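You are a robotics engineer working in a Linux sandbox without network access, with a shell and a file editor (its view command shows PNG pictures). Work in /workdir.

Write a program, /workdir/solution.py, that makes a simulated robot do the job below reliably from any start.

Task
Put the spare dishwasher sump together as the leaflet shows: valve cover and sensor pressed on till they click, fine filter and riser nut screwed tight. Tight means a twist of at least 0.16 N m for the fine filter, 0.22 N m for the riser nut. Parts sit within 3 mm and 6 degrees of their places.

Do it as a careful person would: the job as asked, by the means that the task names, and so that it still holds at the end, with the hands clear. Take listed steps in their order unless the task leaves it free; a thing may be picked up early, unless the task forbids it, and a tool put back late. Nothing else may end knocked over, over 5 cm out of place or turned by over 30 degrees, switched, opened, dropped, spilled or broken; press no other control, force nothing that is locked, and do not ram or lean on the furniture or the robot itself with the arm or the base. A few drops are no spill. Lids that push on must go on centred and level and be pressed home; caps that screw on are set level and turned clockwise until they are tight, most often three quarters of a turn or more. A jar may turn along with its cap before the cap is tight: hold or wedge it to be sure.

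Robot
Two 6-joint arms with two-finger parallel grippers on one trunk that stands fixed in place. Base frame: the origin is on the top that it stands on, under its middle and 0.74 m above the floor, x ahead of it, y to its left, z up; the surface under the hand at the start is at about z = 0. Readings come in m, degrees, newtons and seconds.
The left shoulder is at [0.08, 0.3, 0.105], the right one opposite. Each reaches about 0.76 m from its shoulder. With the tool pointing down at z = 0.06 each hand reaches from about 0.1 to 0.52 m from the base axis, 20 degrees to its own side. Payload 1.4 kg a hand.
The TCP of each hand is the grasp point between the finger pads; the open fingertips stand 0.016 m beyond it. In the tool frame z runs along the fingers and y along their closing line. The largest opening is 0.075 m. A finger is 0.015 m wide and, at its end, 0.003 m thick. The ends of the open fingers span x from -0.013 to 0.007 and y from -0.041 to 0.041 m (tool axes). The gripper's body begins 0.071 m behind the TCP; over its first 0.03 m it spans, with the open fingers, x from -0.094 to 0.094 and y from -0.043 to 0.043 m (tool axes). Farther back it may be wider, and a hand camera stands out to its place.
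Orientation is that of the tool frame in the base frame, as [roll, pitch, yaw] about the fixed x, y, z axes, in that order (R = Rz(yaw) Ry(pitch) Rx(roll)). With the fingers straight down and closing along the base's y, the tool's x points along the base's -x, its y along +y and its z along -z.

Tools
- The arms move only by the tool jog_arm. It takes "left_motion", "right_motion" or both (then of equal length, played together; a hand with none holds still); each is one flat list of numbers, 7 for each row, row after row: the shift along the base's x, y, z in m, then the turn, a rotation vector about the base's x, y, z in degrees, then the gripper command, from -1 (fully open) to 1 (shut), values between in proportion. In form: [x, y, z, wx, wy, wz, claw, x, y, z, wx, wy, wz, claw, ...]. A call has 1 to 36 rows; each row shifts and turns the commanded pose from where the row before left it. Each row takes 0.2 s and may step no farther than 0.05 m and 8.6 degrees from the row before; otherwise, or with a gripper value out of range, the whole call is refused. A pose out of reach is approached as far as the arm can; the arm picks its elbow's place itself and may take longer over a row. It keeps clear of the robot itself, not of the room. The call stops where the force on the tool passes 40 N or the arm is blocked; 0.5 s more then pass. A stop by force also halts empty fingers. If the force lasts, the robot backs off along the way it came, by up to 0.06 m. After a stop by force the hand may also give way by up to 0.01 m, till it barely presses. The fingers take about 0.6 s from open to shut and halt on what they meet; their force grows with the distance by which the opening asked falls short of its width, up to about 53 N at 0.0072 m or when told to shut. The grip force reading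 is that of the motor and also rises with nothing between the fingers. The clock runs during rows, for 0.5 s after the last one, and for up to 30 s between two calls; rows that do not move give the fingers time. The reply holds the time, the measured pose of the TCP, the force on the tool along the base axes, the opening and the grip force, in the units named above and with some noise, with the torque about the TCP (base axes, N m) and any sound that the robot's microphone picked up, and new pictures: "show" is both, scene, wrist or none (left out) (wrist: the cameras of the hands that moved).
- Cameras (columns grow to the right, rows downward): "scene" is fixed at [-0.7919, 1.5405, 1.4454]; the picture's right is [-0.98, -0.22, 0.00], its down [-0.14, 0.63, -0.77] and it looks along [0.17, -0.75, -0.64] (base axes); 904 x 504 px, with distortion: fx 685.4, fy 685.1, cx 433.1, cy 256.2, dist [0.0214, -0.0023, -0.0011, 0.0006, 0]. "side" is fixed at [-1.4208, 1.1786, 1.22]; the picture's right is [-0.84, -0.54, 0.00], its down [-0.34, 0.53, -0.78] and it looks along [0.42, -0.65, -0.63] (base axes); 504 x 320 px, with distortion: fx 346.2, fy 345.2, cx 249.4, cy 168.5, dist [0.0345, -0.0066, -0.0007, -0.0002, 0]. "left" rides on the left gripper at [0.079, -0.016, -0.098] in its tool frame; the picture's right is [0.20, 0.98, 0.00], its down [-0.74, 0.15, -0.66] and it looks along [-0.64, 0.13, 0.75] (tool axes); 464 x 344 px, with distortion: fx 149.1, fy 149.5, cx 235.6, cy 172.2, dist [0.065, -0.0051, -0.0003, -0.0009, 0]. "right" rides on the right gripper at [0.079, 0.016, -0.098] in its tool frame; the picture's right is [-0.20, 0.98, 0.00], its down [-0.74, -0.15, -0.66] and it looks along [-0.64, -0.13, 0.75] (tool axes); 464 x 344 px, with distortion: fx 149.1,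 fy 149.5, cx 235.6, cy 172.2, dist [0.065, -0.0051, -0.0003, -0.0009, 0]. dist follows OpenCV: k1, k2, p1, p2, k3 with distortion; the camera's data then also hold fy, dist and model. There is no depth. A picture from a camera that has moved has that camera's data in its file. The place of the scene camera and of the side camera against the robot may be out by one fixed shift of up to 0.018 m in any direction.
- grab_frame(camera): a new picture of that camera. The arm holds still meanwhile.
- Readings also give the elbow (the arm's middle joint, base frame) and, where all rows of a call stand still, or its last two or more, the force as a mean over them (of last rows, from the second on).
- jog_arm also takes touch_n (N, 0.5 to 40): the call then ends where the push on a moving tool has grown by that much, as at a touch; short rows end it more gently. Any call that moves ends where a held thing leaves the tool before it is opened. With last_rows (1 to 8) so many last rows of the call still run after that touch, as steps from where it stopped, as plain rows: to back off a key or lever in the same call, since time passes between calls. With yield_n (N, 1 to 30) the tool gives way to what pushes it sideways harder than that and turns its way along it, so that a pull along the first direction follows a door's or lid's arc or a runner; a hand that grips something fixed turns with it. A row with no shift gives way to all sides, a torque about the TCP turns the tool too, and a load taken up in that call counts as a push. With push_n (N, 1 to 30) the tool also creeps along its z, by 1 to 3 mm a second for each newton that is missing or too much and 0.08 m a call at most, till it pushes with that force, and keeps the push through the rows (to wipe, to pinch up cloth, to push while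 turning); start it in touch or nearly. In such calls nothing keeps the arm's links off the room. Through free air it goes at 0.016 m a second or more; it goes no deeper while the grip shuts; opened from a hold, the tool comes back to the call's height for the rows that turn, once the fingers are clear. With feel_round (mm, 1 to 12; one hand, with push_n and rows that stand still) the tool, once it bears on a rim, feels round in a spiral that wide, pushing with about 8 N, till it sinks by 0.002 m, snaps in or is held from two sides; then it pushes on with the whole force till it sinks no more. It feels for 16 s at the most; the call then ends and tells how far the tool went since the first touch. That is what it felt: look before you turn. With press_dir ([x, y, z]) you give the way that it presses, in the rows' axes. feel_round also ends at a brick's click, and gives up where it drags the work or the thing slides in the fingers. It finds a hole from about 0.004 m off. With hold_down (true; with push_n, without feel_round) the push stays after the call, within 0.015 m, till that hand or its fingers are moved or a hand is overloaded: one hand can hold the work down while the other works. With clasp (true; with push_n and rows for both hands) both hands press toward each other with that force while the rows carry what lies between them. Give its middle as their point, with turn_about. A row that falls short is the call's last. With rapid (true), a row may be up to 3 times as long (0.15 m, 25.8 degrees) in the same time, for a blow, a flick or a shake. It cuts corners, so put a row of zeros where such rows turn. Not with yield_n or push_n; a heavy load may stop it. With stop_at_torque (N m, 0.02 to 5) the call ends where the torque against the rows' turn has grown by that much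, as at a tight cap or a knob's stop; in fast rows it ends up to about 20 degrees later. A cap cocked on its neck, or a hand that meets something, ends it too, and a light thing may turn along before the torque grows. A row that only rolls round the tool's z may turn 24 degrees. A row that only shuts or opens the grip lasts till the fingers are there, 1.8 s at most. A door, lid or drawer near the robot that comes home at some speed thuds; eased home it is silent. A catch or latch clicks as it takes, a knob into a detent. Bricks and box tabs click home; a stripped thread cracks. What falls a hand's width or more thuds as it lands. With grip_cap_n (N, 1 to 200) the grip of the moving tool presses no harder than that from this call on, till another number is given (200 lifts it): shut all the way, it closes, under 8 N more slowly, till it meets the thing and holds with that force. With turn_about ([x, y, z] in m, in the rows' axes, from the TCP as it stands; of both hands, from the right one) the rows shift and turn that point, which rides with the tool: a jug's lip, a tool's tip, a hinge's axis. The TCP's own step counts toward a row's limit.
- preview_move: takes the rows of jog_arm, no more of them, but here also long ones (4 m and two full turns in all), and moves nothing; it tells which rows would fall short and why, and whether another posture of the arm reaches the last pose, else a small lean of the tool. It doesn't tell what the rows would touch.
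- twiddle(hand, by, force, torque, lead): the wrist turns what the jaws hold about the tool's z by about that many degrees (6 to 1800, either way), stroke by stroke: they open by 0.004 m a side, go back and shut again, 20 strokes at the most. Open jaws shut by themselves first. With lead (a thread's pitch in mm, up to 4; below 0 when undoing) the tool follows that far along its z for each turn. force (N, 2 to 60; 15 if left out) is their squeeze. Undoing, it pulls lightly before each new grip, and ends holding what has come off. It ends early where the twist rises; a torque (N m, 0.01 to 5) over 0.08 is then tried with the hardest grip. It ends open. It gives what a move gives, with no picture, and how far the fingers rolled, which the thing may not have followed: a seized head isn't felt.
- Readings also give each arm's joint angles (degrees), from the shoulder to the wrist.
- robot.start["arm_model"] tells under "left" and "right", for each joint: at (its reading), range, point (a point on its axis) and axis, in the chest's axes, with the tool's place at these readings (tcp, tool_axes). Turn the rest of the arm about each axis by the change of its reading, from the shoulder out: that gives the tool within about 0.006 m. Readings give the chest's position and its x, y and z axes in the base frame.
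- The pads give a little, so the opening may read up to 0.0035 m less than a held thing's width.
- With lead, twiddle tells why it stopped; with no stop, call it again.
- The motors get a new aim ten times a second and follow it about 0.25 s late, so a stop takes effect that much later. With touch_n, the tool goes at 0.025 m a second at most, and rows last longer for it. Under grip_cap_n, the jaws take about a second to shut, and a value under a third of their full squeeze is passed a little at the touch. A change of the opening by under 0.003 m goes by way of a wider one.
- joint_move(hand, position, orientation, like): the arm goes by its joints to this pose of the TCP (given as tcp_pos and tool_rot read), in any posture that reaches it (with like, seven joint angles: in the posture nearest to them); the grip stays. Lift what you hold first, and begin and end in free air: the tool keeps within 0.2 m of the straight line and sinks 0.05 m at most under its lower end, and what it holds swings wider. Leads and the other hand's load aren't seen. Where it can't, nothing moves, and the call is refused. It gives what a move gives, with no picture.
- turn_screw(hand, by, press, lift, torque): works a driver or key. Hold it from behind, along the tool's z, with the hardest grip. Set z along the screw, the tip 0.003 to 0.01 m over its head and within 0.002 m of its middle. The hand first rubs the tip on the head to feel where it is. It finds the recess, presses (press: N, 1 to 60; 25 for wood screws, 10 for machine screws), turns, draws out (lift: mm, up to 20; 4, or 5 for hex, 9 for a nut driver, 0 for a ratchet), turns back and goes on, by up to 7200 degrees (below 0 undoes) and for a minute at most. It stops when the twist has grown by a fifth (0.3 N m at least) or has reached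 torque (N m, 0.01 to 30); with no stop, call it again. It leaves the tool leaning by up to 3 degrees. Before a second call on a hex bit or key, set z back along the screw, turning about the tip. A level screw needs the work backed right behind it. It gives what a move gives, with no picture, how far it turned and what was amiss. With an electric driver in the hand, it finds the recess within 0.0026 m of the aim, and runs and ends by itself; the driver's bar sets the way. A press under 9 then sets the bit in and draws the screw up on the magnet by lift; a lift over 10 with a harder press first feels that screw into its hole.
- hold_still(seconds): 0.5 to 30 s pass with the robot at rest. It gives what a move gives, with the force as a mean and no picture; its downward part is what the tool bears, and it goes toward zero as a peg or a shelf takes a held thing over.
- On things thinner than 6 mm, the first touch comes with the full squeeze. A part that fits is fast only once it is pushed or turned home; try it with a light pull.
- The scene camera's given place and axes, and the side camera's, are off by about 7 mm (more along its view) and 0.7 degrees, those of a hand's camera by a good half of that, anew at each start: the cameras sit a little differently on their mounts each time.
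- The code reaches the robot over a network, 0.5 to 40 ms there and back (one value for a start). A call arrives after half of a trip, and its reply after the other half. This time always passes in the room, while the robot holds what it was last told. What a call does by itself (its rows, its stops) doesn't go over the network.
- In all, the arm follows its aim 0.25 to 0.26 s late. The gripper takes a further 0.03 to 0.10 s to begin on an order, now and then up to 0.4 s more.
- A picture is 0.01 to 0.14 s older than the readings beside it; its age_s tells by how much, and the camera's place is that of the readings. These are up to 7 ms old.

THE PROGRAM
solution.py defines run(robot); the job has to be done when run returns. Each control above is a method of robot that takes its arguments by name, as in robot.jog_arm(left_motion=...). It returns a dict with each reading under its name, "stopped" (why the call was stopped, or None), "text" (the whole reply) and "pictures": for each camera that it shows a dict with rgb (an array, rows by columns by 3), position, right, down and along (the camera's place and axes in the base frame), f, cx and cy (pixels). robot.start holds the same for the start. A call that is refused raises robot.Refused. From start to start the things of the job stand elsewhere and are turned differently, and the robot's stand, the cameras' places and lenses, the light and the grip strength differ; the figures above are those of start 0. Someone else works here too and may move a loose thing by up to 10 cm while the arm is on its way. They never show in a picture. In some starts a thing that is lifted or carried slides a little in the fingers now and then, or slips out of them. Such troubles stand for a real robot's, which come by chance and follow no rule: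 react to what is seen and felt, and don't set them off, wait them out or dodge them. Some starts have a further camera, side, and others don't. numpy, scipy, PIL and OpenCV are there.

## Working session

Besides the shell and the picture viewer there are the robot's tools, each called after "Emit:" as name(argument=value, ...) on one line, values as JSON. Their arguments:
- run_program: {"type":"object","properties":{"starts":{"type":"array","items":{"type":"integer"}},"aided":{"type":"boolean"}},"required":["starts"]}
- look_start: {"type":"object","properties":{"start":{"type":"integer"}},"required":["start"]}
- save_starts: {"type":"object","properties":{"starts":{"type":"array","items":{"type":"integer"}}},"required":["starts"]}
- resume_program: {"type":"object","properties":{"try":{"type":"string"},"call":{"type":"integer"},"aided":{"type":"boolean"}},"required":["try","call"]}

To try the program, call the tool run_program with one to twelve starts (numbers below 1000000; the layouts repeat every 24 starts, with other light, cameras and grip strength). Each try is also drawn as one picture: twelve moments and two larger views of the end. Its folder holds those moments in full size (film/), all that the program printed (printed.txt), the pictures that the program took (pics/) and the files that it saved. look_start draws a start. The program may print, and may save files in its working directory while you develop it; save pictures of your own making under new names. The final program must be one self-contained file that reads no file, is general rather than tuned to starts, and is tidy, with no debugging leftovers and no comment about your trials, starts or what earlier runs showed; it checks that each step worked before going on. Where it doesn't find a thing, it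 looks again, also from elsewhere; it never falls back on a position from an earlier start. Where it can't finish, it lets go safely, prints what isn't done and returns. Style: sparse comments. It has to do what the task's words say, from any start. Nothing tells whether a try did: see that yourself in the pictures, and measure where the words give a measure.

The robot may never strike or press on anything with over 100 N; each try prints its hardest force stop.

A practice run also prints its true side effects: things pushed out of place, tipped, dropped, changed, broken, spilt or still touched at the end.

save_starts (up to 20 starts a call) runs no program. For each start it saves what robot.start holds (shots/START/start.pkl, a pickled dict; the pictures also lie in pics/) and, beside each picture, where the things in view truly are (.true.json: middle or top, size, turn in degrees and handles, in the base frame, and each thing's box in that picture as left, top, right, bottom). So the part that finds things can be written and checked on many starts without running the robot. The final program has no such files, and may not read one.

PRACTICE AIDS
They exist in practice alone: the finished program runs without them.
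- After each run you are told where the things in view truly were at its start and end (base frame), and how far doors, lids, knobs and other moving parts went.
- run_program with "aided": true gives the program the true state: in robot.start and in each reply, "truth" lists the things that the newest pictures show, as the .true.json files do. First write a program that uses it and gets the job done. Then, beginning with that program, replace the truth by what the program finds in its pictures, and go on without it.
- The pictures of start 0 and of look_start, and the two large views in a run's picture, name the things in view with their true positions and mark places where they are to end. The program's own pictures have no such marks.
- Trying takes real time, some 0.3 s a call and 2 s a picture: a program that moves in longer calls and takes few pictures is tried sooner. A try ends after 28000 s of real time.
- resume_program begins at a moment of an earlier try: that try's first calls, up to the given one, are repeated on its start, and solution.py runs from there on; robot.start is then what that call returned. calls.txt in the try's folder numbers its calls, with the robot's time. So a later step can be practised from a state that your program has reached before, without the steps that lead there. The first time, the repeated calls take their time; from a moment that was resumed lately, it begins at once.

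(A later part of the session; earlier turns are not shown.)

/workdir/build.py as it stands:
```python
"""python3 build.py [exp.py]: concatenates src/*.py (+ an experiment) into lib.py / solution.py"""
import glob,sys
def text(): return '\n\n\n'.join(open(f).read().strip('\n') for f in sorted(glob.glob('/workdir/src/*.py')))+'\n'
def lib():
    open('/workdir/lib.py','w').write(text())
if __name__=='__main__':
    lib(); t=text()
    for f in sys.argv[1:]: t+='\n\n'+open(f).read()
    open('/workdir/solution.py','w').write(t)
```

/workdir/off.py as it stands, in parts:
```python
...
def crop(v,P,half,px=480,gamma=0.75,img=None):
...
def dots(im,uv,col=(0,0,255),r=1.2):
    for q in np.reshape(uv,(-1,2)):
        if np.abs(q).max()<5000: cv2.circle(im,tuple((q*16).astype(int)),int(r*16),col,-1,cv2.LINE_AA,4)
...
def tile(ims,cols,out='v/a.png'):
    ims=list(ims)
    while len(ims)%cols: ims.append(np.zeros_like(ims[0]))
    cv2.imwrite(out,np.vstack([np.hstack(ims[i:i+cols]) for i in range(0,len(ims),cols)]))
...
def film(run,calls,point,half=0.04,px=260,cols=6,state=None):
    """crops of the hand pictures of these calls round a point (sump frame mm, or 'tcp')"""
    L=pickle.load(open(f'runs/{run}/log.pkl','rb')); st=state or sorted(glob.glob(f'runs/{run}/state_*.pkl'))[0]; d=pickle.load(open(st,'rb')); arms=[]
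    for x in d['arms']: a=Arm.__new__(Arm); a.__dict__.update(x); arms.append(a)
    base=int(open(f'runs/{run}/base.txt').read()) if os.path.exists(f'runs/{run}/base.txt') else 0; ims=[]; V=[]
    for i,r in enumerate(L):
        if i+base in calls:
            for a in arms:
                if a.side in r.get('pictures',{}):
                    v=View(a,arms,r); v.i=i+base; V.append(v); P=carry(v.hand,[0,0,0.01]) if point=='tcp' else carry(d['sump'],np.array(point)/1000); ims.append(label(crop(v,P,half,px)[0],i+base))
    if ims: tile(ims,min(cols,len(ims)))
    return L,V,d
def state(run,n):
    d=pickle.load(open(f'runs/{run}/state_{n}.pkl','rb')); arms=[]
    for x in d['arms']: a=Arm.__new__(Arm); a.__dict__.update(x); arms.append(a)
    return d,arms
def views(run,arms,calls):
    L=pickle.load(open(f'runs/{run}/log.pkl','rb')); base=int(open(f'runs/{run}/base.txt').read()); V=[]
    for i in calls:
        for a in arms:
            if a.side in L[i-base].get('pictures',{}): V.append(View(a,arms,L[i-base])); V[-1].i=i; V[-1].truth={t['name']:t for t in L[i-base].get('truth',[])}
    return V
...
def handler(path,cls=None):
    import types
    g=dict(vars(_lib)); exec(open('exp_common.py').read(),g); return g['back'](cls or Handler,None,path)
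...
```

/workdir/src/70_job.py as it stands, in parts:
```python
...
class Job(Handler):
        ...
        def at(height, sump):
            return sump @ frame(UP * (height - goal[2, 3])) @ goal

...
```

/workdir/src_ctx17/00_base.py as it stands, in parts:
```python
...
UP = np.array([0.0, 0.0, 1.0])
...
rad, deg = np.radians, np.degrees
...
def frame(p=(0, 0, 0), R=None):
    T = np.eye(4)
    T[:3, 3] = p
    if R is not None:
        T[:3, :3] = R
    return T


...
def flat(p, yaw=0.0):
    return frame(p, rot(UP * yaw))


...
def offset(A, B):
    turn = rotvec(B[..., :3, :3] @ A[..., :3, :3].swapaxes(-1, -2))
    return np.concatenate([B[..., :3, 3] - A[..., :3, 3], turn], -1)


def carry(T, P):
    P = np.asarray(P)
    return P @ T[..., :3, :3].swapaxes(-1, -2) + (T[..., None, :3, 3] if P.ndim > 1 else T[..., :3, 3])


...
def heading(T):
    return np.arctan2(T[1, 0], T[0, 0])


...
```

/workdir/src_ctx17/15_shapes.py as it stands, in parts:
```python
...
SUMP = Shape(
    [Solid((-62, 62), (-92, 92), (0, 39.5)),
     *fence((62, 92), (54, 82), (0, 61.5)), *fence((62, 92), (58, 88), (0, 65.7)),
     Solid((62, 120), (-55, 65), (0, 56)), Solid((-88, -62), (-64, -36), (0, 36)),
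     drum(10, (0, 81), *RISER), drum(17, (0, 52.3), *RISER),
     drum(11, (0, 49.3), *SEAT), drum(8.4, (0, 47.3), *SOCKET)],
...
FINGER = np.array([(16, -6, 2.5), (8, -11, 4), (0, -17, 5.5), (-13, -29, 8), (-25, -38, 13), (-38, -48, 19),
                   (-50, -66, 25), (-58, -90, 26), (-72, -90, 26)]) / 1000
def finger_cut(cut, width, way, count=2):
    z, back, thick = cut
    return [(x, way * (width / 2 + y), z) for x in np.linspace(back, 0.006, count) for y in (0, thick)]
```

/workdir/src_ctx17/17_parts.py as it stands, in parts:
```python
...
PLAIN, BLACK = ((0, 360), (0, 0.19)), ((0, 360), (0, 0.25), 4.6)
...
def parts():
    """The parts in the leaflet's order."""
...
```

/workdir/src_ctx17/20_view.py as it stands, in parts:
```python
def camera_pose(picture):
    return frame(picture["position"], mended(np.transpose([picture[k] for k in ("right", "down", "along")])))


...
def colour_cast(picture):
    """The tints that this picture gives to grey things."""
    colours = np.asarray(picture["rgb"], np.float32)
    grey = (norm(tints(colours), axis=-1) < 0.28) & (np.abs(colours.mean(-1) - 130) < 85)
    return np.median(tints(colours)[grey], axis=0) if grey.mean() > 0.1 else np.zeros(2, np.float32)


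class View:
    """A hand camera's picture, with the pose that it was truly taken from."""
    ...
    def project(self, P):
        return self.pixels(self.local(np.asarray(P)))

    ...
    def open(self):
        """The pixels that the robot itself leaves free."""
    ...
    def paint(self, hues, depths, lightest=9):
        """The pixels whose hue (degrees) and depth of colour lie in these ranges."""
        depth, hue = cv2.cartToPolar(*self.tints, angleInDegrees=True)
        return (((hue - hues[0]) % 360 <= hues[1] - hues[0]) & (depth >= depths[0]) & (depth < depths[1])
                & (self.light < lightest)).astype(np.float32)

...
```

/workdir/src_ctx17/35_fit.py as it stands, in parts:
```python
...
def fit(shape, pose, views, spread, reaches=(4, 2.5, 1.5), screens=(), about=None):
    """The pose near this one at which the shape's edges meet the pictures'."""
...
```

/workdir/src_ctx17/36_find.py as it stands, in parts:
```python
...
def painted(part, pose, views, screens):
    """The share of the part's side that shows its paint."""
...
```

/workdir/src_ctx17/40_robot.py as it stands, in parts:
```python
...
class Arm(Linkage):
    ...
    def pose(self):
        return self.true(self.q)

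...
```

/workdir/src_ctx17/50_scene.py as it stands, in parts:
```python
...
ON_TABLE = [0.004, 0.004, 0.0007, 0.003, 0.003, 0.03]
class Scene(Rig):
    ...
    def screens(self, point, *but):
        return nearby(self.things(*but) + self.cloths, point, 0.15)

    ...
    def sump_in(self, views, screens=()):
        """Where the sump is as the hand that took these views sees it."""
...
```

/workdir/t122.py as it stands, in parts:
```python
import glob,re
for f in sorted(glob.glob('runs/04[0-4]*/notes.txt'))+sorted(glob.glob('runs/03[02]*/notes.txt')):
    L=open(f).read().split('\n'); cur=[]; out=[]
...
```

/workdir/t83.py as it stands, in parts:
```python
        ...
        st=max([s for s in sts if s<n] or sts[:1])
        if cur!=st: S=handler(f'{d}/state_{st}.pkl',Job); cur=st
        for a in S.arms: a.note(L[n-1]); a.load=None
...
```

```bash
cd /workdir; cp solution.py v/final_b.py; ls runs/048_start319 runs/048_start319/pics | head -30; ls runs/048_start319/pics | wc -l; sed -n '195,330p' runs/048_start319/calls.txt | cut -c1-150; sed -n 95,137p src/50_scene.py
```

```text
runs/048_start319:
calls.txt
film
film.png
pics
printed.txt
solution.py

runs/048_start319/pics:
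000_left.json
000_left.png
000_right.json
000_right.png
000_scene.json
000_scene.png
000_side.json
000_side.png
002_left.json
002_left.png
002_right.json
002_right.png
005_left.json
005_left.png
005_right.json
005_right.png
007_left.json
007_left.png
007_right.json
007_right.png
010_left.json
546
195 333.1 s jog_arm
196 339.4 s jog_arm
197 340.1 s jog_arm
198 341.1 s jog_arm
199 341.9 s jog_arm
200 342.9 s jog_arm
201 343.7 s jog_arm
202 344.8 s jog_arm
203 346.4 s jog_arm
204 347.1 s jog_arm
205 354.6 s jog_arm
206 355.4 s jog_arm
207 357.6 s jog_arm
208 358.4 s jog_arm
209 359.1 s jog_arm
210 359.8 s jog_arm
211 361.0 s jog_arm
212 361.7 s jog_arm
213 362.6 s jog_arm
214 363.3 s jog_arm
215 364.1 s jog_arm
216 365.2 s jog_arm
217 366.2 s jog_arm
218 366.9 s jog_arm
219 374.7 s jog_arm
220 380.1 s jog_arm
221 380.8 s jog_arm
222 381.8 s jog_arm
223 383.0 s jog_arm
224 385.3 s jog_arm
225 386.1 s jog_arm
226 387.2 s jog_arm
227 389.4 s jog_arm
228 390.9 s jog_arm
229 395.2 s jog_arm
230 396.0 s jog_arm
231 397.0 s jog_arm
232 398.4 s jog_arm
233 399.2 s jog_arm
234 400.3 s jog_arm
235 401.9 s jog_arm
236 405.4 s jog_arm
237 409.6 s jog_arm
238 410.3 s jog_arm
239 411.3 s jog_arm
240 412.4 s jog_arm
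241 413.6 s jog_arm
242 415.1 s jog_arm
243 415.9 s jog_arm
244 420.2 s jog_arm
245 420.9 s jog_arm
246 421.9 s jog_arm
247 422.6 s jog_arm
248 423.8 s jog_arm
249 425.0 s jog_arm
250 425.7 s jog_arm
251 426.9 s jog_arm
252 427.8 s jog_arm
253 428.5 s jog_arm
254 432.1 s jog_arm
255 433.5 s jog_arm
256 434.3 s jog_arm
257 435.2 s jog_arm
258 435.9 s jog_arm
259 436.7 s jog_arm
260 438.4 s jog_arm
261 445.3 s jog_arm
262 446.4 s jog_arm
263 450.8 s jog_arm
264 451.5 s jog_arm
265 452.3 s jog_arm
266 453.9 s jog_arm
267 461.3 s jog_arm
268 462.2 s jog_arm
269 466.6 s jog_arm
270 467.7 s jog_arm
271 474.3 s jog_arm
272 475.5 s jog_arm
273 478.2 s jog_arm
274 478.9 s jog_arm
275 479.7 s jog_arm
276 480.4 s jog_arm
277 481.6 s jog_arm
278 482.3 s jog_arm
279 483.1 s jog_arm
280 483.8 s jog_arm
281 484.6 s jog_arm
282 485.3 s jog_arm
283 486.1 s jog_arm
284 486.8 s jog_arm
285 487.5 s jog_arm
286 488.3 s jog_arm
287 489.0 s jog_arm
288 489.8 s jog_arm
289 490.5 s jog_arm
290 491.2 s jog_arm
291 492.0 s jog_arm
292 492.8 s jog_arm
293 493.5 s jog_arm
294 494.2 s jog_arm
295 495.0 s jog_arm
296 495.9 s jog_arm
297 496.7 s jog_arm
298 497.8 s jog_arm
299 499.5 s jog_arm
300 500.3 s jog_arm
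301 501.9 s jog_arm
302 510.5 s jog_arm
303 511.4 s jog_arm
304 515.8 s jog_arm
305 516.5 s jog_arm
306 517.2 s jog_arm
307 518.4 s jog_arm
308 525.3 s jog_arm
309 526.5 s jog_arm
310 530.8 s jog_arm
311 531.6 s jog_arm
312 532.3 s jog_arm
313 534.0 s jog_arm
314 538.2 s jog_arm
315 539.3 s jog_arm
316 541.5 s jog_arm
317 542.2 s jog_arm
318 543.0 s jog_arm
319 544.1 s jog_arm
320 544.9 s jog_arm
321 545.6 s jog_arm
322 546.4 s jog_arm
323 547.1 s jog_arm
324 547.8 s jog_arm
325 548.6 s jog_arm
326 549.3 s jog_arm
327 550.1 s jog_arm
328 550.8 s jog_arm
329 551.6 s jog_arm
330 552.3 s jog_arm

        views = self.tour(self.viewpoints(self.sump[:3, 3] + 0.05 * UP, heights=[0.14]))
        seen = match(self.sump)
        if seen.share < 0.5:
            views += self.sweep()
            guesses = self.sump, search(SUMP, views), search(self.plate.shape, views, self.plate.home[2, 3])
            seen = max(map(match, guesses), key=lambda seen: seen.share)
        note('find_sump', round(seen.share, 2), 1000 * offset(self.sump, seen.pose))
        if seen.share < 0.35:
            raise Trouble("the sump is nowhere to be seen")
        self.sump = seen.pose
        for part, place in places.items():
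            part.pose = self.sump @ place

    def close_ups(self, part, point):
        near = min(0.125, 0.04 + 1.3 * max(part.shape.height, 2 * part.shape.radius))
        return self.tour(self.viewpoints(point, 3, {near, 0.125}, self.screens(point)))

    def find(self, part, point):
        """Looks for the part round this point, then all over the bench, then closely at the likeliest spot."""
        part.pose, place = None, carry(self.sump @ part.home, UP * part.shape.height / 2)
        views = self.close_ups(part, point)
        if part is not self.plate and norm((point - place)[:2]) < 0.05:
            with suppress(Trouble):
                self.perch(part, closest(views, place, count=1), 0.58)
        self.take_stock(views)
        if any(other.pose is None for other in self.parts):
            self.take_stock(views + self.sweep())
        if part.pose is None and part.glimpse is not None:
            self.take_stock(self.close_ups(part, part.glimpse))
        note('find', part.name, None if part.pose is None else (1000 * part.middle, part.tilt))
        if part.pose is None:
            raise Trouble(f"the {part.name} is nowhere to be seen")

    def sump_in(self, views, screens=()):
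        """Where the sump is as the hand that took these views sees it."""
        placed = [solid for part in self.parts if part.pose is not None for solid in part.shape.at(part.pose)]
        seen = fit(SUMP, self.sump, views, ON_TABLE, (4, 2, 1.5), [*screens, *placed])
        note('sump', round(seen.share, 2), 1000 * offset(self.sump, seen.pose))
        if seen.share < 0.4:
            raise Trouble("the sump is not where it was")
        return seen.pose
```

View /workdir/runs/048_start319/film.png

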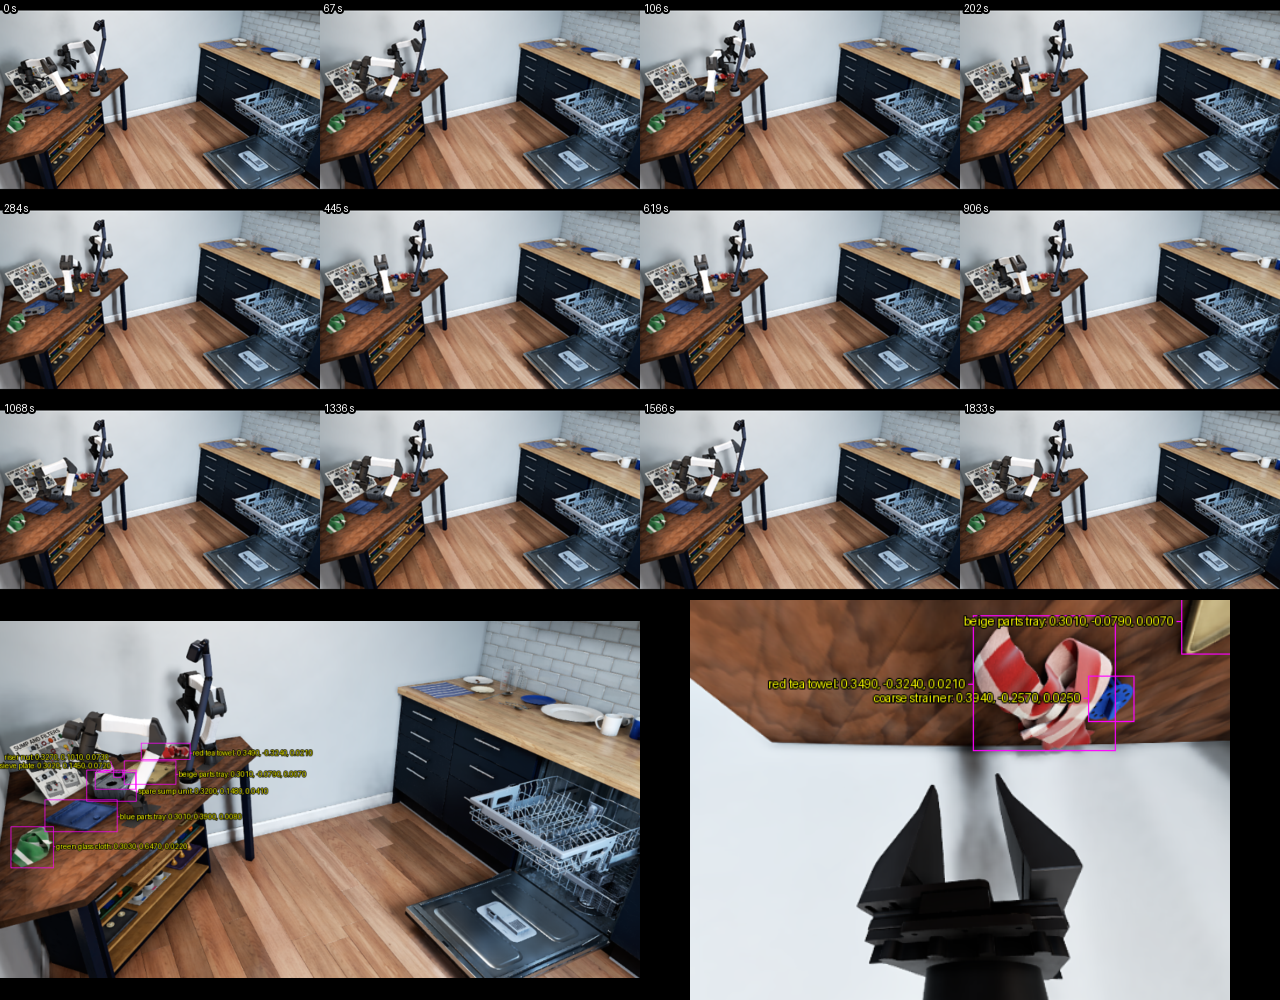

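```bash
cd /workdir; ls runs/048_start319/pics | grep png | awk -F_ '$1>150 && $1<620' | tr '\n' ' '; echo; python3 - <<'E'
import numpy as np
T=[float(l.split()[1]) for l in open('runs/048_start319/calls.txt') if l[0].isdigit()]
N=[int(l.split()[0]) for l in open('runs/048_start319/calls.txt') if l[0].isdigit()]
d=np.diff(T)
s=''
for n,x in zip(N[1:],d):
    if 228<=n<=520: s+=(f' [{n}]' if n%10==0 else '')+f' {x:.1f}'
print(s)
E
cat runs/048_start319/pics/230_left.json 2>/dev/null | head -30
```

```text
152_right.png 166_right.png 168_right.png 177_left.png 184_left.png 186_left.png 195_left.png 205_left.png 207_left.png 219_left.png 221_left.png 228_left.png 235_left.png 238_left.png 250_left.png 254_right.png 264_right.png 272_left.png 277_left.png 280_left.png 288_left.png 452_left.png 454_left.png 456_left.png 459_right.png 461_right.png 464_right.png 466_right.png 468_right.png 470_right.png 473_left.png 475_left.png 477_left.png 479_left.png 482_left.png 484_left.png 486_left.png 488_left.png 490_left.png 492_left.png 494_left.png 498_right.png 500_right.png 502_right.png 504_right.png 506_right.png 508_right.png 511_left.png 513_left.png 515_left.png 518_left.png 520_left.png 522_left.png 524_left.png 527_left.png 531_right.png 533_right.png 535_right.png 537_right.png 539_right.png 541_right.png 543_right.png 546_left.png 548_left.png 551_left.png 553_left.png 555_left.png 557_left.png 559_left.png 562_left.png 566_right.png 568_right.png 570_right.png 572_right.png 574_right.png 587_left.png 589_left.png 593_right.png 595_right.png 597_right.png 599_right.png 601_right.png 603_right.png 605_right.png 607_right.png 609_right.png 612_left.png 614_left.png 617_left.png 619_left.png 
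 1.5 4.3 [230] 0.8 1.0 1.4 0.8 1.1 1.6 3.5 4.2 0.7 1.0 [240] 1.1 1.2 1.5 0.8 4.3 0.7 1.0 0.7 1.2 1.2 [250] 0.7 1.2 0.9 0.7 3.6 1.4 0.8 0.9 0.7 0.8 [260] 1.7 6.9 1.1 4.4 0.7 0.8 1.6 7.4 0.9 4.4 [270] 1.1 6.6 1.2 2.7 0.7 0.8 0.7 1.2 0.7 0.8 [280] 0.7 0.8 0.7 0.8 0.7 0.7 0.8 0.7 0.8 0.7 [290] 0.7 0.8 0.8 0.7 0.7 0.8 0.9 0.8 1.1 1.7 [300] 0.8 1.6 8.6 0.9 4.4 0.7 0.7 1.2 6.9 1.2 [310] 4.3 0.8 0.7 1.7 4.2 1.1 2.2 0.7 0.8 1.1 [320] 0.8 0.7 0.8 0.7 0.7 0.8 0.7 0.8 0.7 0.8 [330] 0.7 0.7 0.8 0.7 0.8 0.7 0.8 0.7 0.7 0.8 [340] 1.1 1.8 0.7 1.7 7.3 1.2 4.3 0.7 0.8 0.7 [350] 1.2 5.2 1.2 2.3 0.7 0.8 0.7 1.2 0.8 0.8 [360] 0.7 0.7 0.8 0.7 0.8 0.7 0.8 0.7 0.8 0.8 [370] 0.7 0.9 0.7 0.8 0.7 0.7 0.8 0.7 1.2 1.7 [380] 0.8 1.1 7.0 1.1 4.3 0.8 0.7 0.8 0.7 1.6 [390] 8.1 1.6 4.3 0.7 0.8 0.7 0.8 1.1 2.4 1.1 [400] 1.6 0.7 1.6 0.7 0.8 0.7 0.7 1.2 0.9 0.8 [410] 3.5 0.7 6.4 0.7 6.8 2.0 0.7 3.8 0.7 2.2 [420] 0.8 2.5 0.7 2.4 0.7 6.4 0.7 3.0 2.6 0.8 [430] 3.1 0.8 2.8 0.7 4.3 0.8 4.7 0.8 4.2 0.7 [440] 3.4 0.8 3.8 0.7 12.8 0.8 4.4 0.7 3.2 0.7 [450] 7.4 2.1 0.7 2.6 0.7 5.8 0.8 2.2 0.7 2.3 [460] 0.7 3.7 0.7 5.6 2.0 0.7 2.6 0.8 3.3 0.7 [470] 4.4 0.8 2.1 0.8 2.2 0.7 2.4 0.8 7.9 0.9 [480] 0.7 26.3 4.1 0.7 6.5 0.7 2.6 0.7 5.8 0.7 [490] 2.2 0.8 2.2 0.7 3.7 0.7 5.6 2.0 0.7 2.8 [500] 0.8 3.3 0.7 4.4 0.8 2.1 0.8 2.2 0.7 2.4 [510] 0.7 7.8 0.8 0.7 23.2 3.1 0.7 3.8 0.8 7.1 [520] 0.7
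```

```bash
cd /workdir; tail -2 runs/048_start319/calls.txt; ls runs/048_start319/pics | tail -2; cat runs/048_start319/pics/288_left.json | tr -d ' \n' | cut -c1-700; echo; python3 - <<'E'
import cv2,numpy as np
ims=[]
for n in ['272_left','277_left','280_left','288_left','452_left','454_left','456_left','473_left']:
    im=cv2.imread(f'runs/048_start319/pics/{n}.png'); im=(255*(im/255.)**0.75).astype(np.uint8); cv2.putText(im,n,(2,13),0,0.5,(0,0,255),1); ims.append(im)
cv2.imwrite('v/a.png',np.vstack([np.hstack(ims[:4]),np.hstack(ims[4:])]))
E
```

```text
859 1822.3 s jog_arm
860 1832.8 s jog_arm
920_left.json
920_left.png
{"position":[0.3248,0.0291,0.226],"right":[-0.985,0.1548,0.0765],"down":[0.1685,0.7625,0.6246],"along":[0.0383,0.6281,-0.7772],"f":149.1,"cx":235.6,"cy":172.2,"fy":149.5,"dist":[0.065,-0.0051,-0.0003,-0.0009,0],"model":"radial","age_s":0.087}
```

View /workdir/v/a.png

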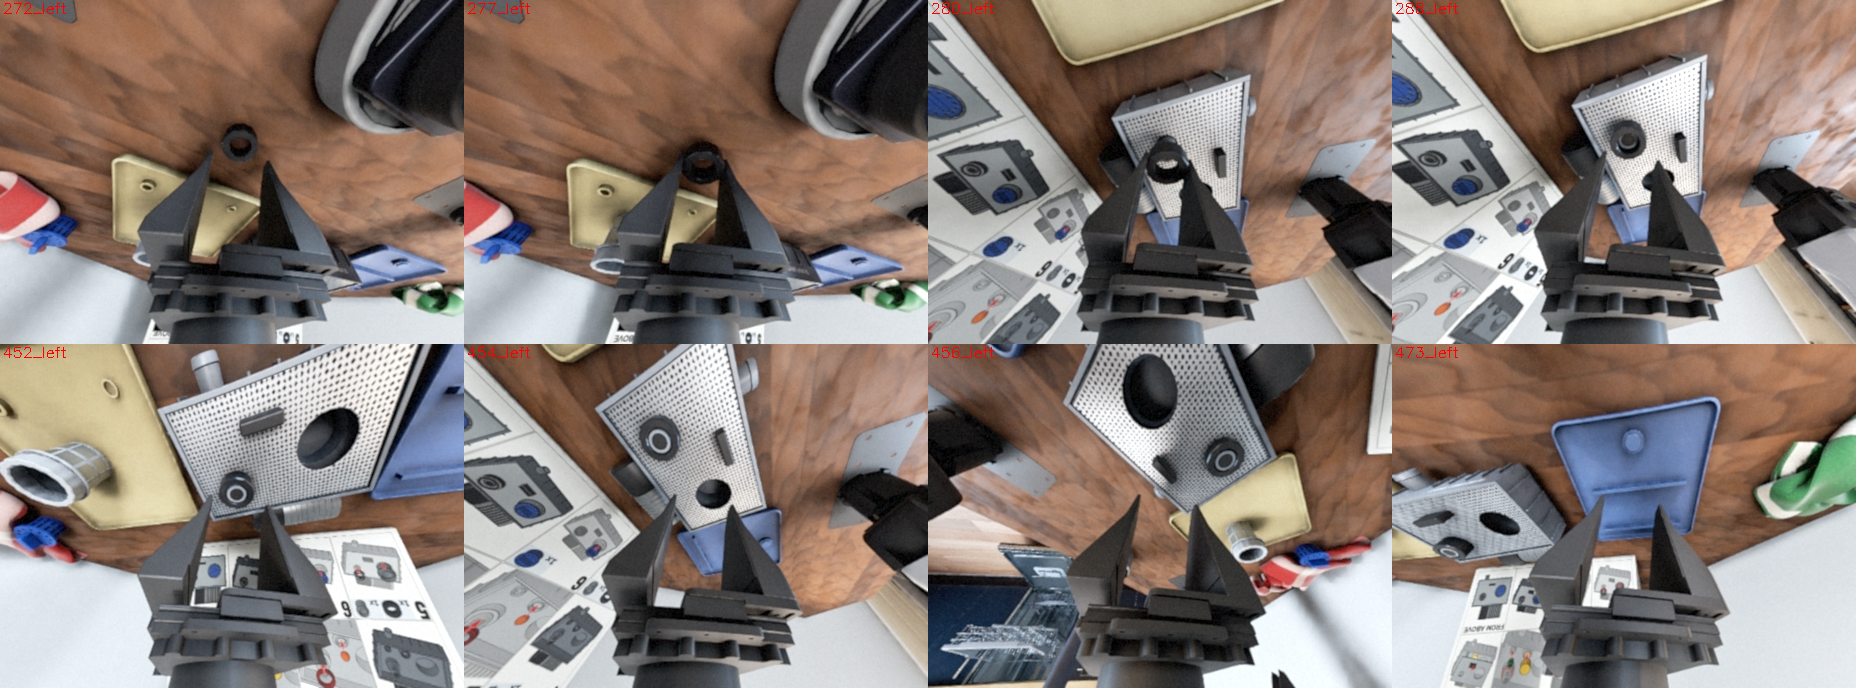

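```bash
cd /workdir; cat src/20_view.py | head -90; sed -n 80,96p src/50_scene.py; grep -n "def painted" -A14 src/*.py; grep -n "^def fit" -A48 src/35_fit.py; grep -n "ON_TABLE" src/*.py | head -3
```

```text
def camera_pose(picture):
    return frame(picture["position"], mended(np.transpose([picture[k] for k in ("right", "down", "along")])))


def tints(colours):
    """Red against green and green against blue, in each pixel."""
    return -np.diff(np.log(blur(colours, 1.0) + 4))


def colour_cast(picture):
    """The tints that this picture gives to grey things."""
    colours = np.asarray(picture["rgb"], np.float32)
    grey = (norm(tints(colours), axis=-1) < 0.28) & (np.abs(colours.mean(-1) - 130) < 85)
    return np.median(tints(colours)[grey], axis=0) if grey.mean() > 0.1 else np.zeros(2, np.float32)


class View:
    """A hand camera's picture, with the pose that it was truly taken from."""

    def __init__(self, arm, arms, reply):
        picture = reply["pictures"][arm.side]
        self.arm, self.q, self.width = arm, arm.angles(reply), reply[arm.side + "_grip_width"]
        self.others = [(other, other.angles(reply)) for other in arms if other is not arm]
        self.colours = np.asarray(picture["rgb"], np.float32)
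        self.focus = np.array([picture["f"], picture.get("fy", picture["f"])])
        self.centre = np.array([picture["cx"], picture["cy"]])
        self.dist = np.array(picture.get("dist", np.zeros(5)), float)
        self.slop = np.zeros(6)
        self.update()

    def update(self):
        self.pose = nudged(self.arm.true(self.q) @ self.arm.mount, self.slop)
        self.hand = self.pose @ inv(self.arm.mount)
        self.eye = self.pose[:3, 3]

    def local(self, P):
        return (P - self.eye) @ self.pose[:3, :3]

    def pixels(self, X):
        k1, k2, p1, p2, _ = self.dist
        depth = np.maximum(X[..., 2], 0.38 * np.hypot(X[..., 0], X[..., 1]))
        x, y = X[..., 0] / depth, X[..., 1] / depth
        r2 = x * x + y * y
        k = 1 + k1 * r2 + k2 * r2 * r2
        return np.stack([x * k + 2 * p1 * x * y + p2 * (r2 + 2 * x * x),
                         y * k + 2 * p2 * x * y + p1 * (r2 + 2 * y * y)], -1) * self.focus + self.centre

    def project(self, P):
        return self.pixels(self.local(np.asarray(P)))

    def free(self, uv):
        return sample(self.open, uv, cv2.INTER_NEAREST, cv2.BORDER_CONSTANT)

    def shows(self, P, screens=()):
        """Which of these points neither the robot nor these solids hide."""
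        seen = self.free(self.project(P)[None])[0] if len(P) else np.zeros(0)
        return (seen > 0) & (self.local(P)[:, 2] > 0.02) & ~hidden(screens, P, self.eye, 0.003)

    def pixel_size(self, P):
        """How much of a level surface one pixel covers at these points."""
        X = self.local(P)
        size = X[..., 2] * norm(X, axis=-1) / np.maximum(self.eye[2] - P[..., 2], 1e-3) / self.focus[0]
        return np.where(X[..., 2] > 0.02, size, np.inf)

    @cached_property
    def open(self):
        """The pixels that the robot itself leaves free."""
        free = np.zeros(self.colours.shape[:2], np.uint8)
        free[3:-3, 3:-3] = 1
        hulls = [finger_cut(a, self.width, way) + finger_cut(b, self.width, way)
                 for a, b in zip(FINGER, FINGER[1:]) for way in (-1, 1)]
        for hull in hulls + [list(product((-0.09, 0.008), (-0.06, 0.06), (-0.063, -0.14)))]:
            cv2.fillConvexPoly(free, cv2.convexHull(self.project(carry(self.hand, hull)).round().astype(np.int32)), 0)
        balls = [ball for arm, q in self.others for ball in zip(*arm.body(q, 0.075))]
        feet = self.arm.foot, 0 * UP, self.arm.foot * [1, -1, 1]
        balls += [(foot + UP * z, 0.056) for foot in feet for z in (0.02, 0.07, 0.12)]
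        for middle, radius in balls + list(zip(*self.arm.body(self.q, self.width)))[:5]:
            uv = self.local(middle + max(radius, 0.008) * SPHERE)
            uv = self.pixels(uv[uv[:, 2] > 0.01])
            if len(uv) > 2:
                cv2.fillConvexPoly(free, cv2.convexHull(uv.astype(np.int32)), 0)
        return cv2.erode(free, np.ones((3, 3), np.uint8))

    @cached_property
    def light(self):
        return np.log(self.colours.mean(-1) + 8)

    @cached_property
    def tints(self):
        return cv2.split(tints(self.colours) - self.arm.cast)
    def gone(self, part, views):
        """Whether the last of these views that shows the part's place well shows nothing of it there."""
        screens, skin = self.screens(part.middle, part), carry(part.pose, part.shape.skin)
        clear = [view for view in views
                 if norm(view.eye - part.middle) < 0.35 and view.shows(skin, screens).mean() > 0.7]
        return bool(clear) and part is not self.plate and painted(part, part.pose, clear[-1:], screens) < 0.1

    def find_sump(self):
        """Looks where the sump is now; what is fitted goes with it."""
        places = {part: inv(self.sump) @ part.pose for part in self.parts if part.done}

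        def match(pose):
            pose = flat(pose[:3, 3] * [1, 1, 0], heading(self.sump) + wrap(heading(pose) - heading(self.sump), np.pi))
            screens = [solid for part, place in places.items() for solid in part.shape.at(pose @ place)]
            return fit(SUMP, pose, closest(views, pose[:3, 3] + 0.05 * UP, count=10), ON_TABLE, screens=screens)

        views = self.tour(self.viewpoints(self.sump[:3, 3] + 0.05 * UP, heights=[0.14]))
src/36_find.py:66:def painted(part, pose, views, screens):
src/36_find.py-67-    """The share of the part's side that shows its paint."""
src/36_find.py-68-    turn = np.linspace(0, 2 * np.pi, 12, endpoint=False)
src/36_find.py-69-    P = np.vstack([np.c_[0.8 * r * np.cos(turn), 0.8 * r * np.sin(turn), 0 * turn + (low + high) / 2]
src/36_find.py-70-                   for r, low, high in part.shape.steps / 1000])
src/36_find.py-71-    P = carry(pose, P)
src/36_find.py-72-    shares = [sample(view.paint(*part.paint), view.project(P)[None])[0, view.shows(P, screens)] for view in views]
src/36_find.py-73-    return np.concatenate(shares + [[0]]).mean()
src/36_find.py-74-
src/36_find.py-75-
src/36_find.py-76-def stance(part, spot, views, screens, leeway, tilts):
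src/36_find.py-77-    """How the part stands, lies or leans at about this spot; in doubt, upright."""
src/36_find.py-78-    shape, fits, sway = part.shape, [], 0.03 if tilts is part.rests else 0.25
src/36_find.py-79-    body = shape if part.folds > 2 else Turned(shape.steps, shape.colour)
src/36_find.py-80-    step, reaches = (20, (8, 5, 3, 1.5)) if shape.height > 0.03 else (40, (6, 3, 2, 1.5))
29:def fit(shape, pose, views, spread, reaches=(4, 2.5, 1.5), screens=(), about=None):
30-    """The pose near this one at which the shape's edges meet the pictures'."""
31-    about = frame(pose[:3, 3]) if about is None else about
32-    basis, x, start = np.kron(np.eye(2), about[:3, :3]) * spread, np.zeros(6), pose
33-    basis[:3] += skew(about[:3, 3] - pose[:3, 3]) @ basis[3:]
34-    for reach in reaches:
35-        marks = [(view, P, *trace(view, rows, reach)) for view in views
36-                 for P, rows in [visible_edges(shape, pose, view, screens)] if len(P)]
37-        if sum(len(mark[1]) for mark in marks) < 8:
38-            return Fit(pose, 0.0, -np.inf, -np.inf)
39-        clear = np.concatenate([mark[-1] for mark in marks])
40-        for softness in (reach / 2, reach / 4, reach / 4):
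41-            miss, J = [], []
42-            for view, P, target, normal, _ in marks:
43-                P = carry(pose, P)
44-                uv = view.project(P)
45-                slope = ((view.project(P + 1e-5 * np.eye(3)[:, None]) - uv) * normal).sum(-1).T / 1e-5
46-                miss.append(((uv - target) * normal).sum(1))
47-                J.append(np.c_[slope, cross(P - pose[:3, 3], slope)] @ basis)
48-            miss, J = np.concatenate(miss), np.vstack(J)
49-            weighted = J.T * clear / (softness ** 2 + miss ** 2) / 2
50-            x -= np.linalg.solve(weighted @ J + np.eye(6), weighted @ miss + x)
51-            pose = nudged(start, basis @ x)
52-    met = (clear > 0.3) & (np.abs(miss) < 0.8)
53-    odds = clear @ np.log((0.64 + reach ** 2) / (0.64 + np.minimum(miss ** 2, reach ** 2))) - x @ x
54-    return Fit(pose, met.mean(), met.sum() - 0.4 * len(met), odds - 0.4 * len(met))
55-
56-
57-def top_view(views, grid):
58-    """The median of what the views show at these points."""
59-    layers = [np.full(grid.shape, np.inf, np.float32)]
60-    for view in views:
61-        uv = view.project(grid)
62-        seen = view.free(uv) & (view.pixel_size(grid) < 0.004)
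63-        if seen.any():
64-            layers.append(np.where(seen[..., None], sample(view.colours, uv), np.float32(np.inf)))
65-    layers = np.sort(layers, axis=0)
66-    count = np.isfinite(layers[..., :1]).sum(0)
67-    middle = np.take_along_axis(layers, np.stack([np.maximum(count - 1, 0) // 2, count // 2]), 0).mean(0)
68-    return np.where(count > 0, middle, 0)
69-
70-
71-def search(shape, views, height=0.0, step=0.003):
72-    """The level pose at which the shape's edges stand out most in the top views."""
73-    levels, scores = np.round(shape.lines[:, 2] / 0.008), 0
74-    r = int(norm(shape.lines[:, :2], axis=1).max() / step) + 3
75-    yaws = rad(np.arange(0, 360, 3))
76-    for level in np.unique(levels):
77-        rows = shape.lines[levels == level]
src/50_scene.py:6:ON_TABLE = [0.004, 0.004, 0.0007, 0.003, 0.003, 0.03]
src/50_scene.py:57:        self.sump = fit(SUMP, search(SUMP, self.views), self.views[4:], ON_TABLE).pose
src/50_scene.py:67:        self.sump = fit(SUMP, self.sump, closest(views, self.sump[:3, 3] + 0.05 * UP, count=10), ON_TABLE).pose
```

```bash
cd /workdir; sed -n 90,125p src/20_view.py; cat > t70.py <<'E'
from off import *
import json
run='048_start319'
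d,arms=state('047_start309',266) if os.path.exists('runs/047_start309/state_266.pkl') else None
def load(n,side='left',width=0.0494):
    j=json.load(open(f'runs/{run}/pics/{n:03d}_{side}.json')); j['rgb']=cv2.imread(f'runs/{run}/pics/{n:03d}_{side}.png')[...,::-1]
    v=View.__new__(View); a=arms[side=='right']; v.arm=a; v.width=width; v.others=[]; v.q=a.q
    v.colours=np.asarray(j['rgb'],np.float32); v.focus=np.array([j['f'],j['fy']]); v.centre=np.array([j['cx'],j['cy']]); v.dist=np.array(j['dist'],float)
    v.pose=camera_pose(j); v.hand=v.pose@inv(a.mount); v.eye=v.pose[:3,3]
    free=np.zeros(v.colours.shape[:2],np.uint8); free[3:-3,3:-3]=1
    hulls=[finger_cut(a_,width,way)+finger_cut(b,width,way) for a_,b in zip(FINGER,FINGER[1:]) for way in (-1,1)]
    for hull in hulls+[list(product((-0.09,0.008),(-0.06,0.06),(-0.063,-0.14)))]:
        cv2.fillConvexPoly(free,cv2.convexHull(v.project(carry(v.hand,hull)).round().astype(np.int32)),0)
    v.__dict__['open']=cv2.erode(free,np.ones((3,3),np.uint8)); return v
j=json.load(open(f'runs/{run}/pics/000_left.json')); j['rgb']=cv2.imread(f'runs/{run}/pics/000_left.png')[...,::-1]; arms[0].cast=colour_cast(j)
P=parts(); nut,plate=P[5],P[4]; S0=d['sump']; print(S0[:3,3],deg(heading(S0)))
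ims=[]
rng=np.random.default_rng(0)
for n in (288,452,454,456):
    v=load(n); base=flat([0.302,0.146,0],heading(S0)+rad(5)); best=None
    for k in range(60):
        g=frame(rng.normal(0,0.01,3))@base
        f=fit(plate.shape,g@plate.home,[v],[0.02,0.02,0.02,0.06,0.06,0.06],(10,7,5,3,2,1.5))
        if best is None or f.odds>best.odds: best=f
    sump=best.pose@inv(plate.home); s=fit(SUMP,sump,[v],ON_TABLE,(4,2,1.5),plate.shape.at(best.pose))
    home=s.pose@nut.home; screens=plate.shape.at(best.pose)
    fits=[fit(nut.shape,frame(UP*z)@home,[v],[0.0007,0.0007,0.002]+[0.015+4*z]*3,(4,2,1.5),screens) for z in np.arange(0,nut.entry-nut.home[2,3],0.003)[:11]]
    print(n,'plate',round(best.share,2),'sump',round(s.share,2),(1000*offset(sump,s.pose)).round(1),'nut',[round(f.share,2) for f in fits],'paint',[round(painted(nut,f.pose,[v],screens),2) for f in fits])
    im,pr=crop(v,home[:3,3],0.05,400); dots(im,pr(carry(fits[0].pose,nut.shape.lines[:,:3]))); dots(im,pr(carry(best.pose,plate.shape.lines[:,:3])),(0,255,0)); ims.append(im)
    ims.append(crop(v,home[:3,3],0.05,400,1,img=np.repeat(255.*v.paint(*BLACK)[...,None],3,-1).astype(np.float32))[0])
tile(ims,4)
E
time python3 t70.py
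```

```text
        return cv2.split(tints(self.colours) - self.arm.cast)

    def paint(self, hues, depths, lightest=9):
        """The pixels whose hue (degrees) and depth of colour lie in these ranges."""
        depth, hue = cv2.cartToPolar(*self.tints, angleInDegrees=True)
        return (((hue - hues[0]) % 360 <= hues[1] - hues[0]) & (depth >= depths[0]) & (depth < depths[1])
                & (self.light < lightest)).astype(np.float32)

    @cached_property
    def wood(self):
        a, b = self.tints
        brown = (a > 0.25) & (a < 0.95) & (b > 0.12) & (b < 0.9) & (a < 2.2 * b + 0.1) & (b < 1.35 * a)
        return cv2.erode((brown & (self.light > 3.3)).astype(np.uint8), np.ones((5, 5), np.uint8))


def lattice(low, high, step, z=0.0):
    xs, ys = np.arange(low[0], high[0], step), np.arange(low[1], high[1], step)
    return np.stack(np.broadcast_arrays(xs[:, None], ys[None, :], z), -1)
[0.3084 0.1261 0.0001] 0.5467821435965035
288 plate 0.68 sump 0.76 [ 0.7  0.2  1.6 -1.4  2.5  4.3] nut [np.float64(0.47), np.float64(0.89), np.float64(0.89), np.float64(0.89), np.float64(0.87), np.float64(0.85)] paint [np.float64(0.95), np.float64(0.96), np.float64(0.96), np.float64(0.96), np.float64(0.96), np.float64(0.95)]
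452 plate 0.6 sump 0.47 [  1.1   1.2  -0.7  -1.1   0.1 -12.2] nut [np.float64(0.45), np.float64(0.5), np.float64(0.55), np.float64(0.51), np.float64(0.52), np.float64(0.55)] paint [np.float64(0.74), np.float64(0.75), np.float64(0.78), np.float64(0.8), np.float64(0.68), np.float64(0.67)]
454 plate 0.7 sump 0.89 [ 0.6  0.3  1.7 -5.  -1.8  2.2] nut [np.float64(0.69), np.float64(0.73), np.float64(0.64), np.float64(0.55), np.float64(0.64), np.float64(0.66)] paint [np.float64(0.88), np.float64(0.88), np.float64(0.88), np.float64(0.9), np.float64(0.85), np.float64(0.82)]
456 plate 0.64 sump 0.64 [ 0.1  0.6  0.5 -3.7  2.2  2.5] nut [np.float64(0.79), np.float64(0.85), np.float64(0.48), np.float64(0.5), np.float64(0.55), np.float64(0.6)] paint [np.float64(0.93), np.float64(0.93), np.float64(0.89), np.float64(0.8), np.float64(0.81), np.float64(0.77)]
real	0m3.402s
user	0m3.397s
sys	0m0.134s
```

View /workdir/v/a.png

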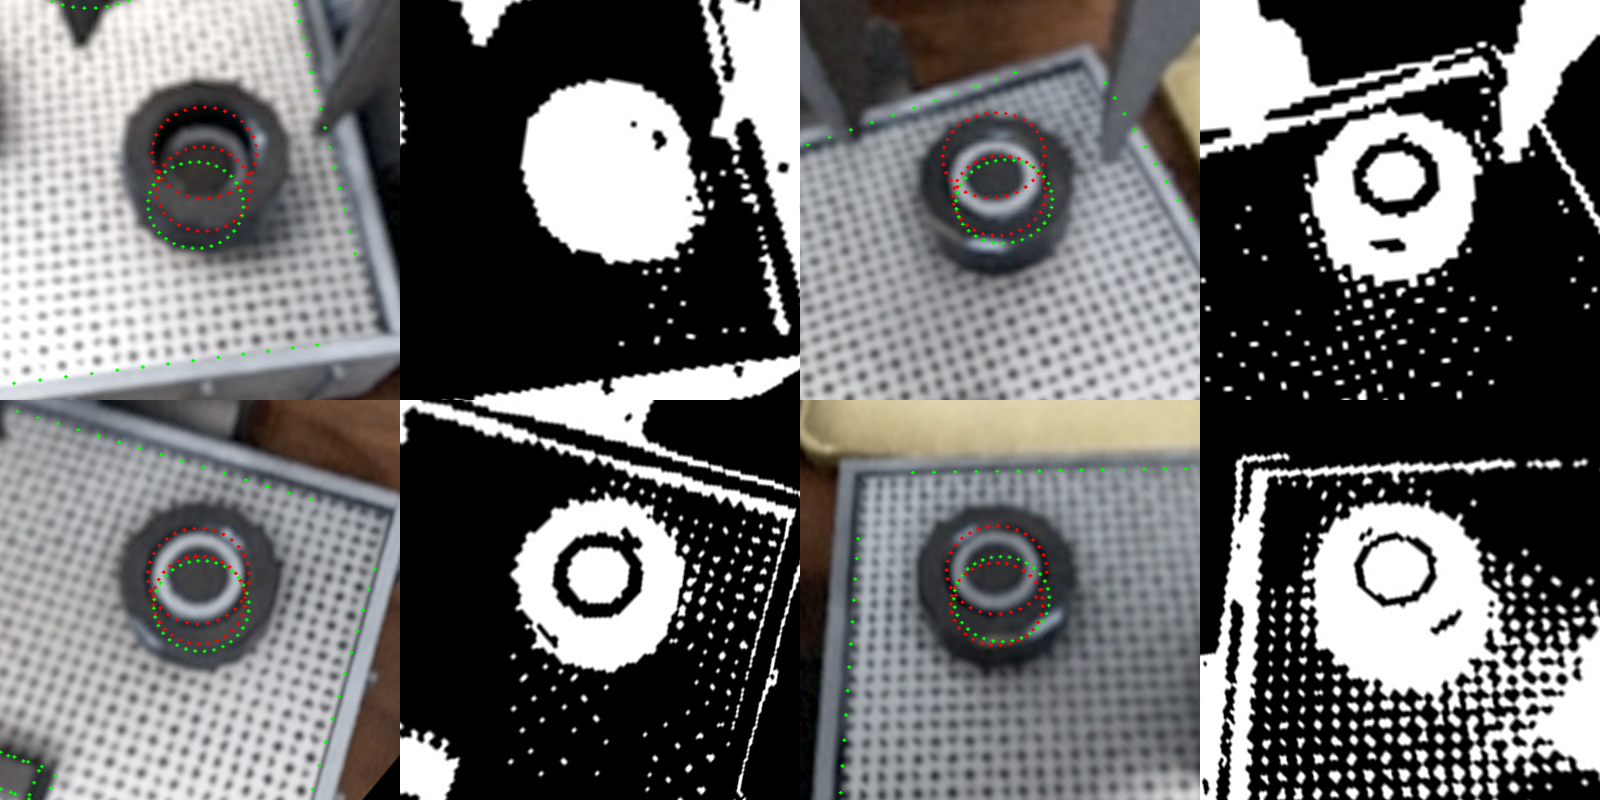

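```bash
cd /workdir; grep -n "^RISER\|RISER, \(WELL\|SEAT\)\|WELL, RISER\|RISER =" src/*.py | head -3; grep -n "def closest" -A6 src/*.py; sed -n 125,150p off.py; cat > t71.py <<'E'
from off import *
import re
for d in sorted(glob.glob('runs/04[1247]_start*'))[:36]:
    run=d[5:]; N=open(d+'/notes.txt').read().split('\n'); out=[]
    for key in ('place sieve plate','place riser nut'):
        ns=[int(l.split()[0]) for l in N if key in l]
        if not ns: continue
        n=ns[-1]; st=sorted((int(s.split('_')[-1][:-4]) for s in glob.glob(d+'/state_*.pkl')),key=lambda k:abs(k-n))[0]
        try:
            S=handler(f'{d}/state_{st}.pkl',Job); V=views(run,S.arms,[n]); nut=S.parts[5]; nut.pose=None
            if key.endswith('nut'): S.plate.pose=S.sump@S.plate.home
            sump=S.sump_in(V); home,screens=sump@nut.home,S.screens(sump[:3,3],nut)
            fits=[fit(nut.shape,frame(UP*z)@home,V,[0.0007,0.0007,0.002]+[0.015+4*z]*3,(4,2,1.5),screens) for z in np.arange(0,nut.entry-nut.home[2,3],0.003)[:11]]
            seen=max(fits,key=lambda s:s.share-10*s.pose[2,3]); out.append('%s %.2f %.2f'%(key[-5:],seen.share,painted(nut,seen.pose,V,screens)))
        except Exception as e: out.append(repr(e)[:60])
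    print(run,out,flush=True)
E
timeout 100 python3 t71.py
```

```text
src/15_shapes.py:158:WELL, RISER, SEAT, SOCKET = (0, 42), (20, -48), (-28, -12), (-30, -58)
src/36_find.py:1:def closest(views, point, screens=(), count=6):
src/36_find.py-2-    showing = [view for view in views if norm(view.eye - point) < 0.5 and view.shows(point[None], screens)[0]]
src/36_find.py-3-    return sorted(showing, key=lambda view: norm(view.eye - point))[:count]
src/36_find.py-4-
src/36_find.py-5-
src/36_find.py-6-def coverage(views, grid, paint):
src/36_find.py-7-    """How much of what the views show at these points has this paint."""
            if a.side in r.get('pictures',{}): S.views.append(View(a,S.arms,r)); S.views[-1].i=i
    for v,s in zip(S.views,sl): v.slop=s; v.update()
    S.sump=sump; S.truth=truth(L); S.first={}
    for r in L[::-1]:
        for t in r.get('truth',[]): S.first[t['name']]=t
    return S
def charted(n,cls=None):
    run=SURVEYS[n]; S=surv(run,cls); P,S.sump,T,H=pickle.load(open(f'runs/{run}/chart.pkl','rb'))
    for p,x in zip(S.parts,P): p.pose=x
    S.trays={t:x for (p,t),x in zip(TRAYS,T)}
    def make(x): o=Heap.__new__(Heap); o.__dict__.update(x); return o
    S.walls,S.cloths=[make(H[0])],[make(h) for h in H[1:]]; S.shift=(np.array(S.truth['spare sump unit']['centre'])-carry(S.sump,[0.0155,0,0.041]))*[1,1,0]
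    S.where=lambda p: np.array(S.truth[p.name]['centre'])-S.shift
    return S
041_start208 ['plate 0.70 0.45', 'r nut 0.88 0.96']
041_start209 ['plate 0.59 0.34', 'r nut 0.80 0.97']
041_start210 ['plate 0.70 0.78', 'r nut 0.75 0.97']
041_start211 ['plate 0.55 0.16', 'r nut 0.97 0.97']
041_start212 ['plate 0.57 0.16', 'r nut 0.68 0.95']
041_start213 ['plate 0.58 0.43', 'r nut 0.60 0.97']
041_start214 ['plate 0.77 0.45', 'r nut 0.88 0.94']
041_start215 ['plate 0.51 0.08', 'r nut 0.62 0.95']
041_start226 ['plate 0.70 0.31', 'r nut 0.65 0.90']
042_start216 ['plate 0.73 0.27', 'r nut 0.86 0.94']
042_start217 ['plate 0.56 0.37', 'r nut 0.62 0.94']
042_start218 ['plate 0.66 0.24', 'r nut 0.72 0.94']
042_start219 ['plate 0.58 0.75', 'r nut 0.54 0.96']
042_start220 ['plate 0.45 0.48', 'r nut 0.65 0.95']
042_start221 ['plate 0.60 0.18', 'r nut 0.63 0.87']
042_start222 ['plate 0.68 0.24', 'r nut 0.78 0.96']
042_start223 ['plate 0.77 0.33', 'r nut 0.77 0.93']
042_start225 ['plate 0.72 0.51', 'r nut 0.70 0.96']
042_start230 ['plate 0.59 0.12', 'r nut 0.80 0.95']
042_start232 []
042_start236 ['plate 0.70 0.65', 'r nut 0.84 0.93']
044_start241 ['plate 0.66 0.50', 'r nut 0.84 0.94']
044_start244 ['plate 0.72 0.33', 'r nut 0.75 0.94']
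044_start249 ['plate 0.76 0.61', 'r nut 0.71 0.96']
044_start253 ['plate 0.75 0.49', 'r nut 0.85 0.97']
044_start254 ['plate 0.62 0.32', 'r nut 0.87 0.92']
044_start256 ['plate 0.72 0.50', 'r nut 0.81 0.97']
044_start260 ['plate 0.76 0.38', 'r nut 0.69 0.95']
044_start280 ['plate 0.76 0.39', 'r nut 0.92 0.97']
047_start309 ['plate 0.72 0.49', 'r nut 0.83 0.95']
047_start310 ['plate 0.72 0.67', 'r nut 0.79 0.90']
047_start312 ['plate 0.74 0.74', 'r nut 0.83 0.97']
047_start314 ['plate 0.68 0.69', 'r nut 0.77 0.96']
047_start317 ['plate 0.69 0.29', 'r nut 0.77 0.94']
047_start318 ['plate 0.63 0.26', 'r nut 0.38 0.67']
```

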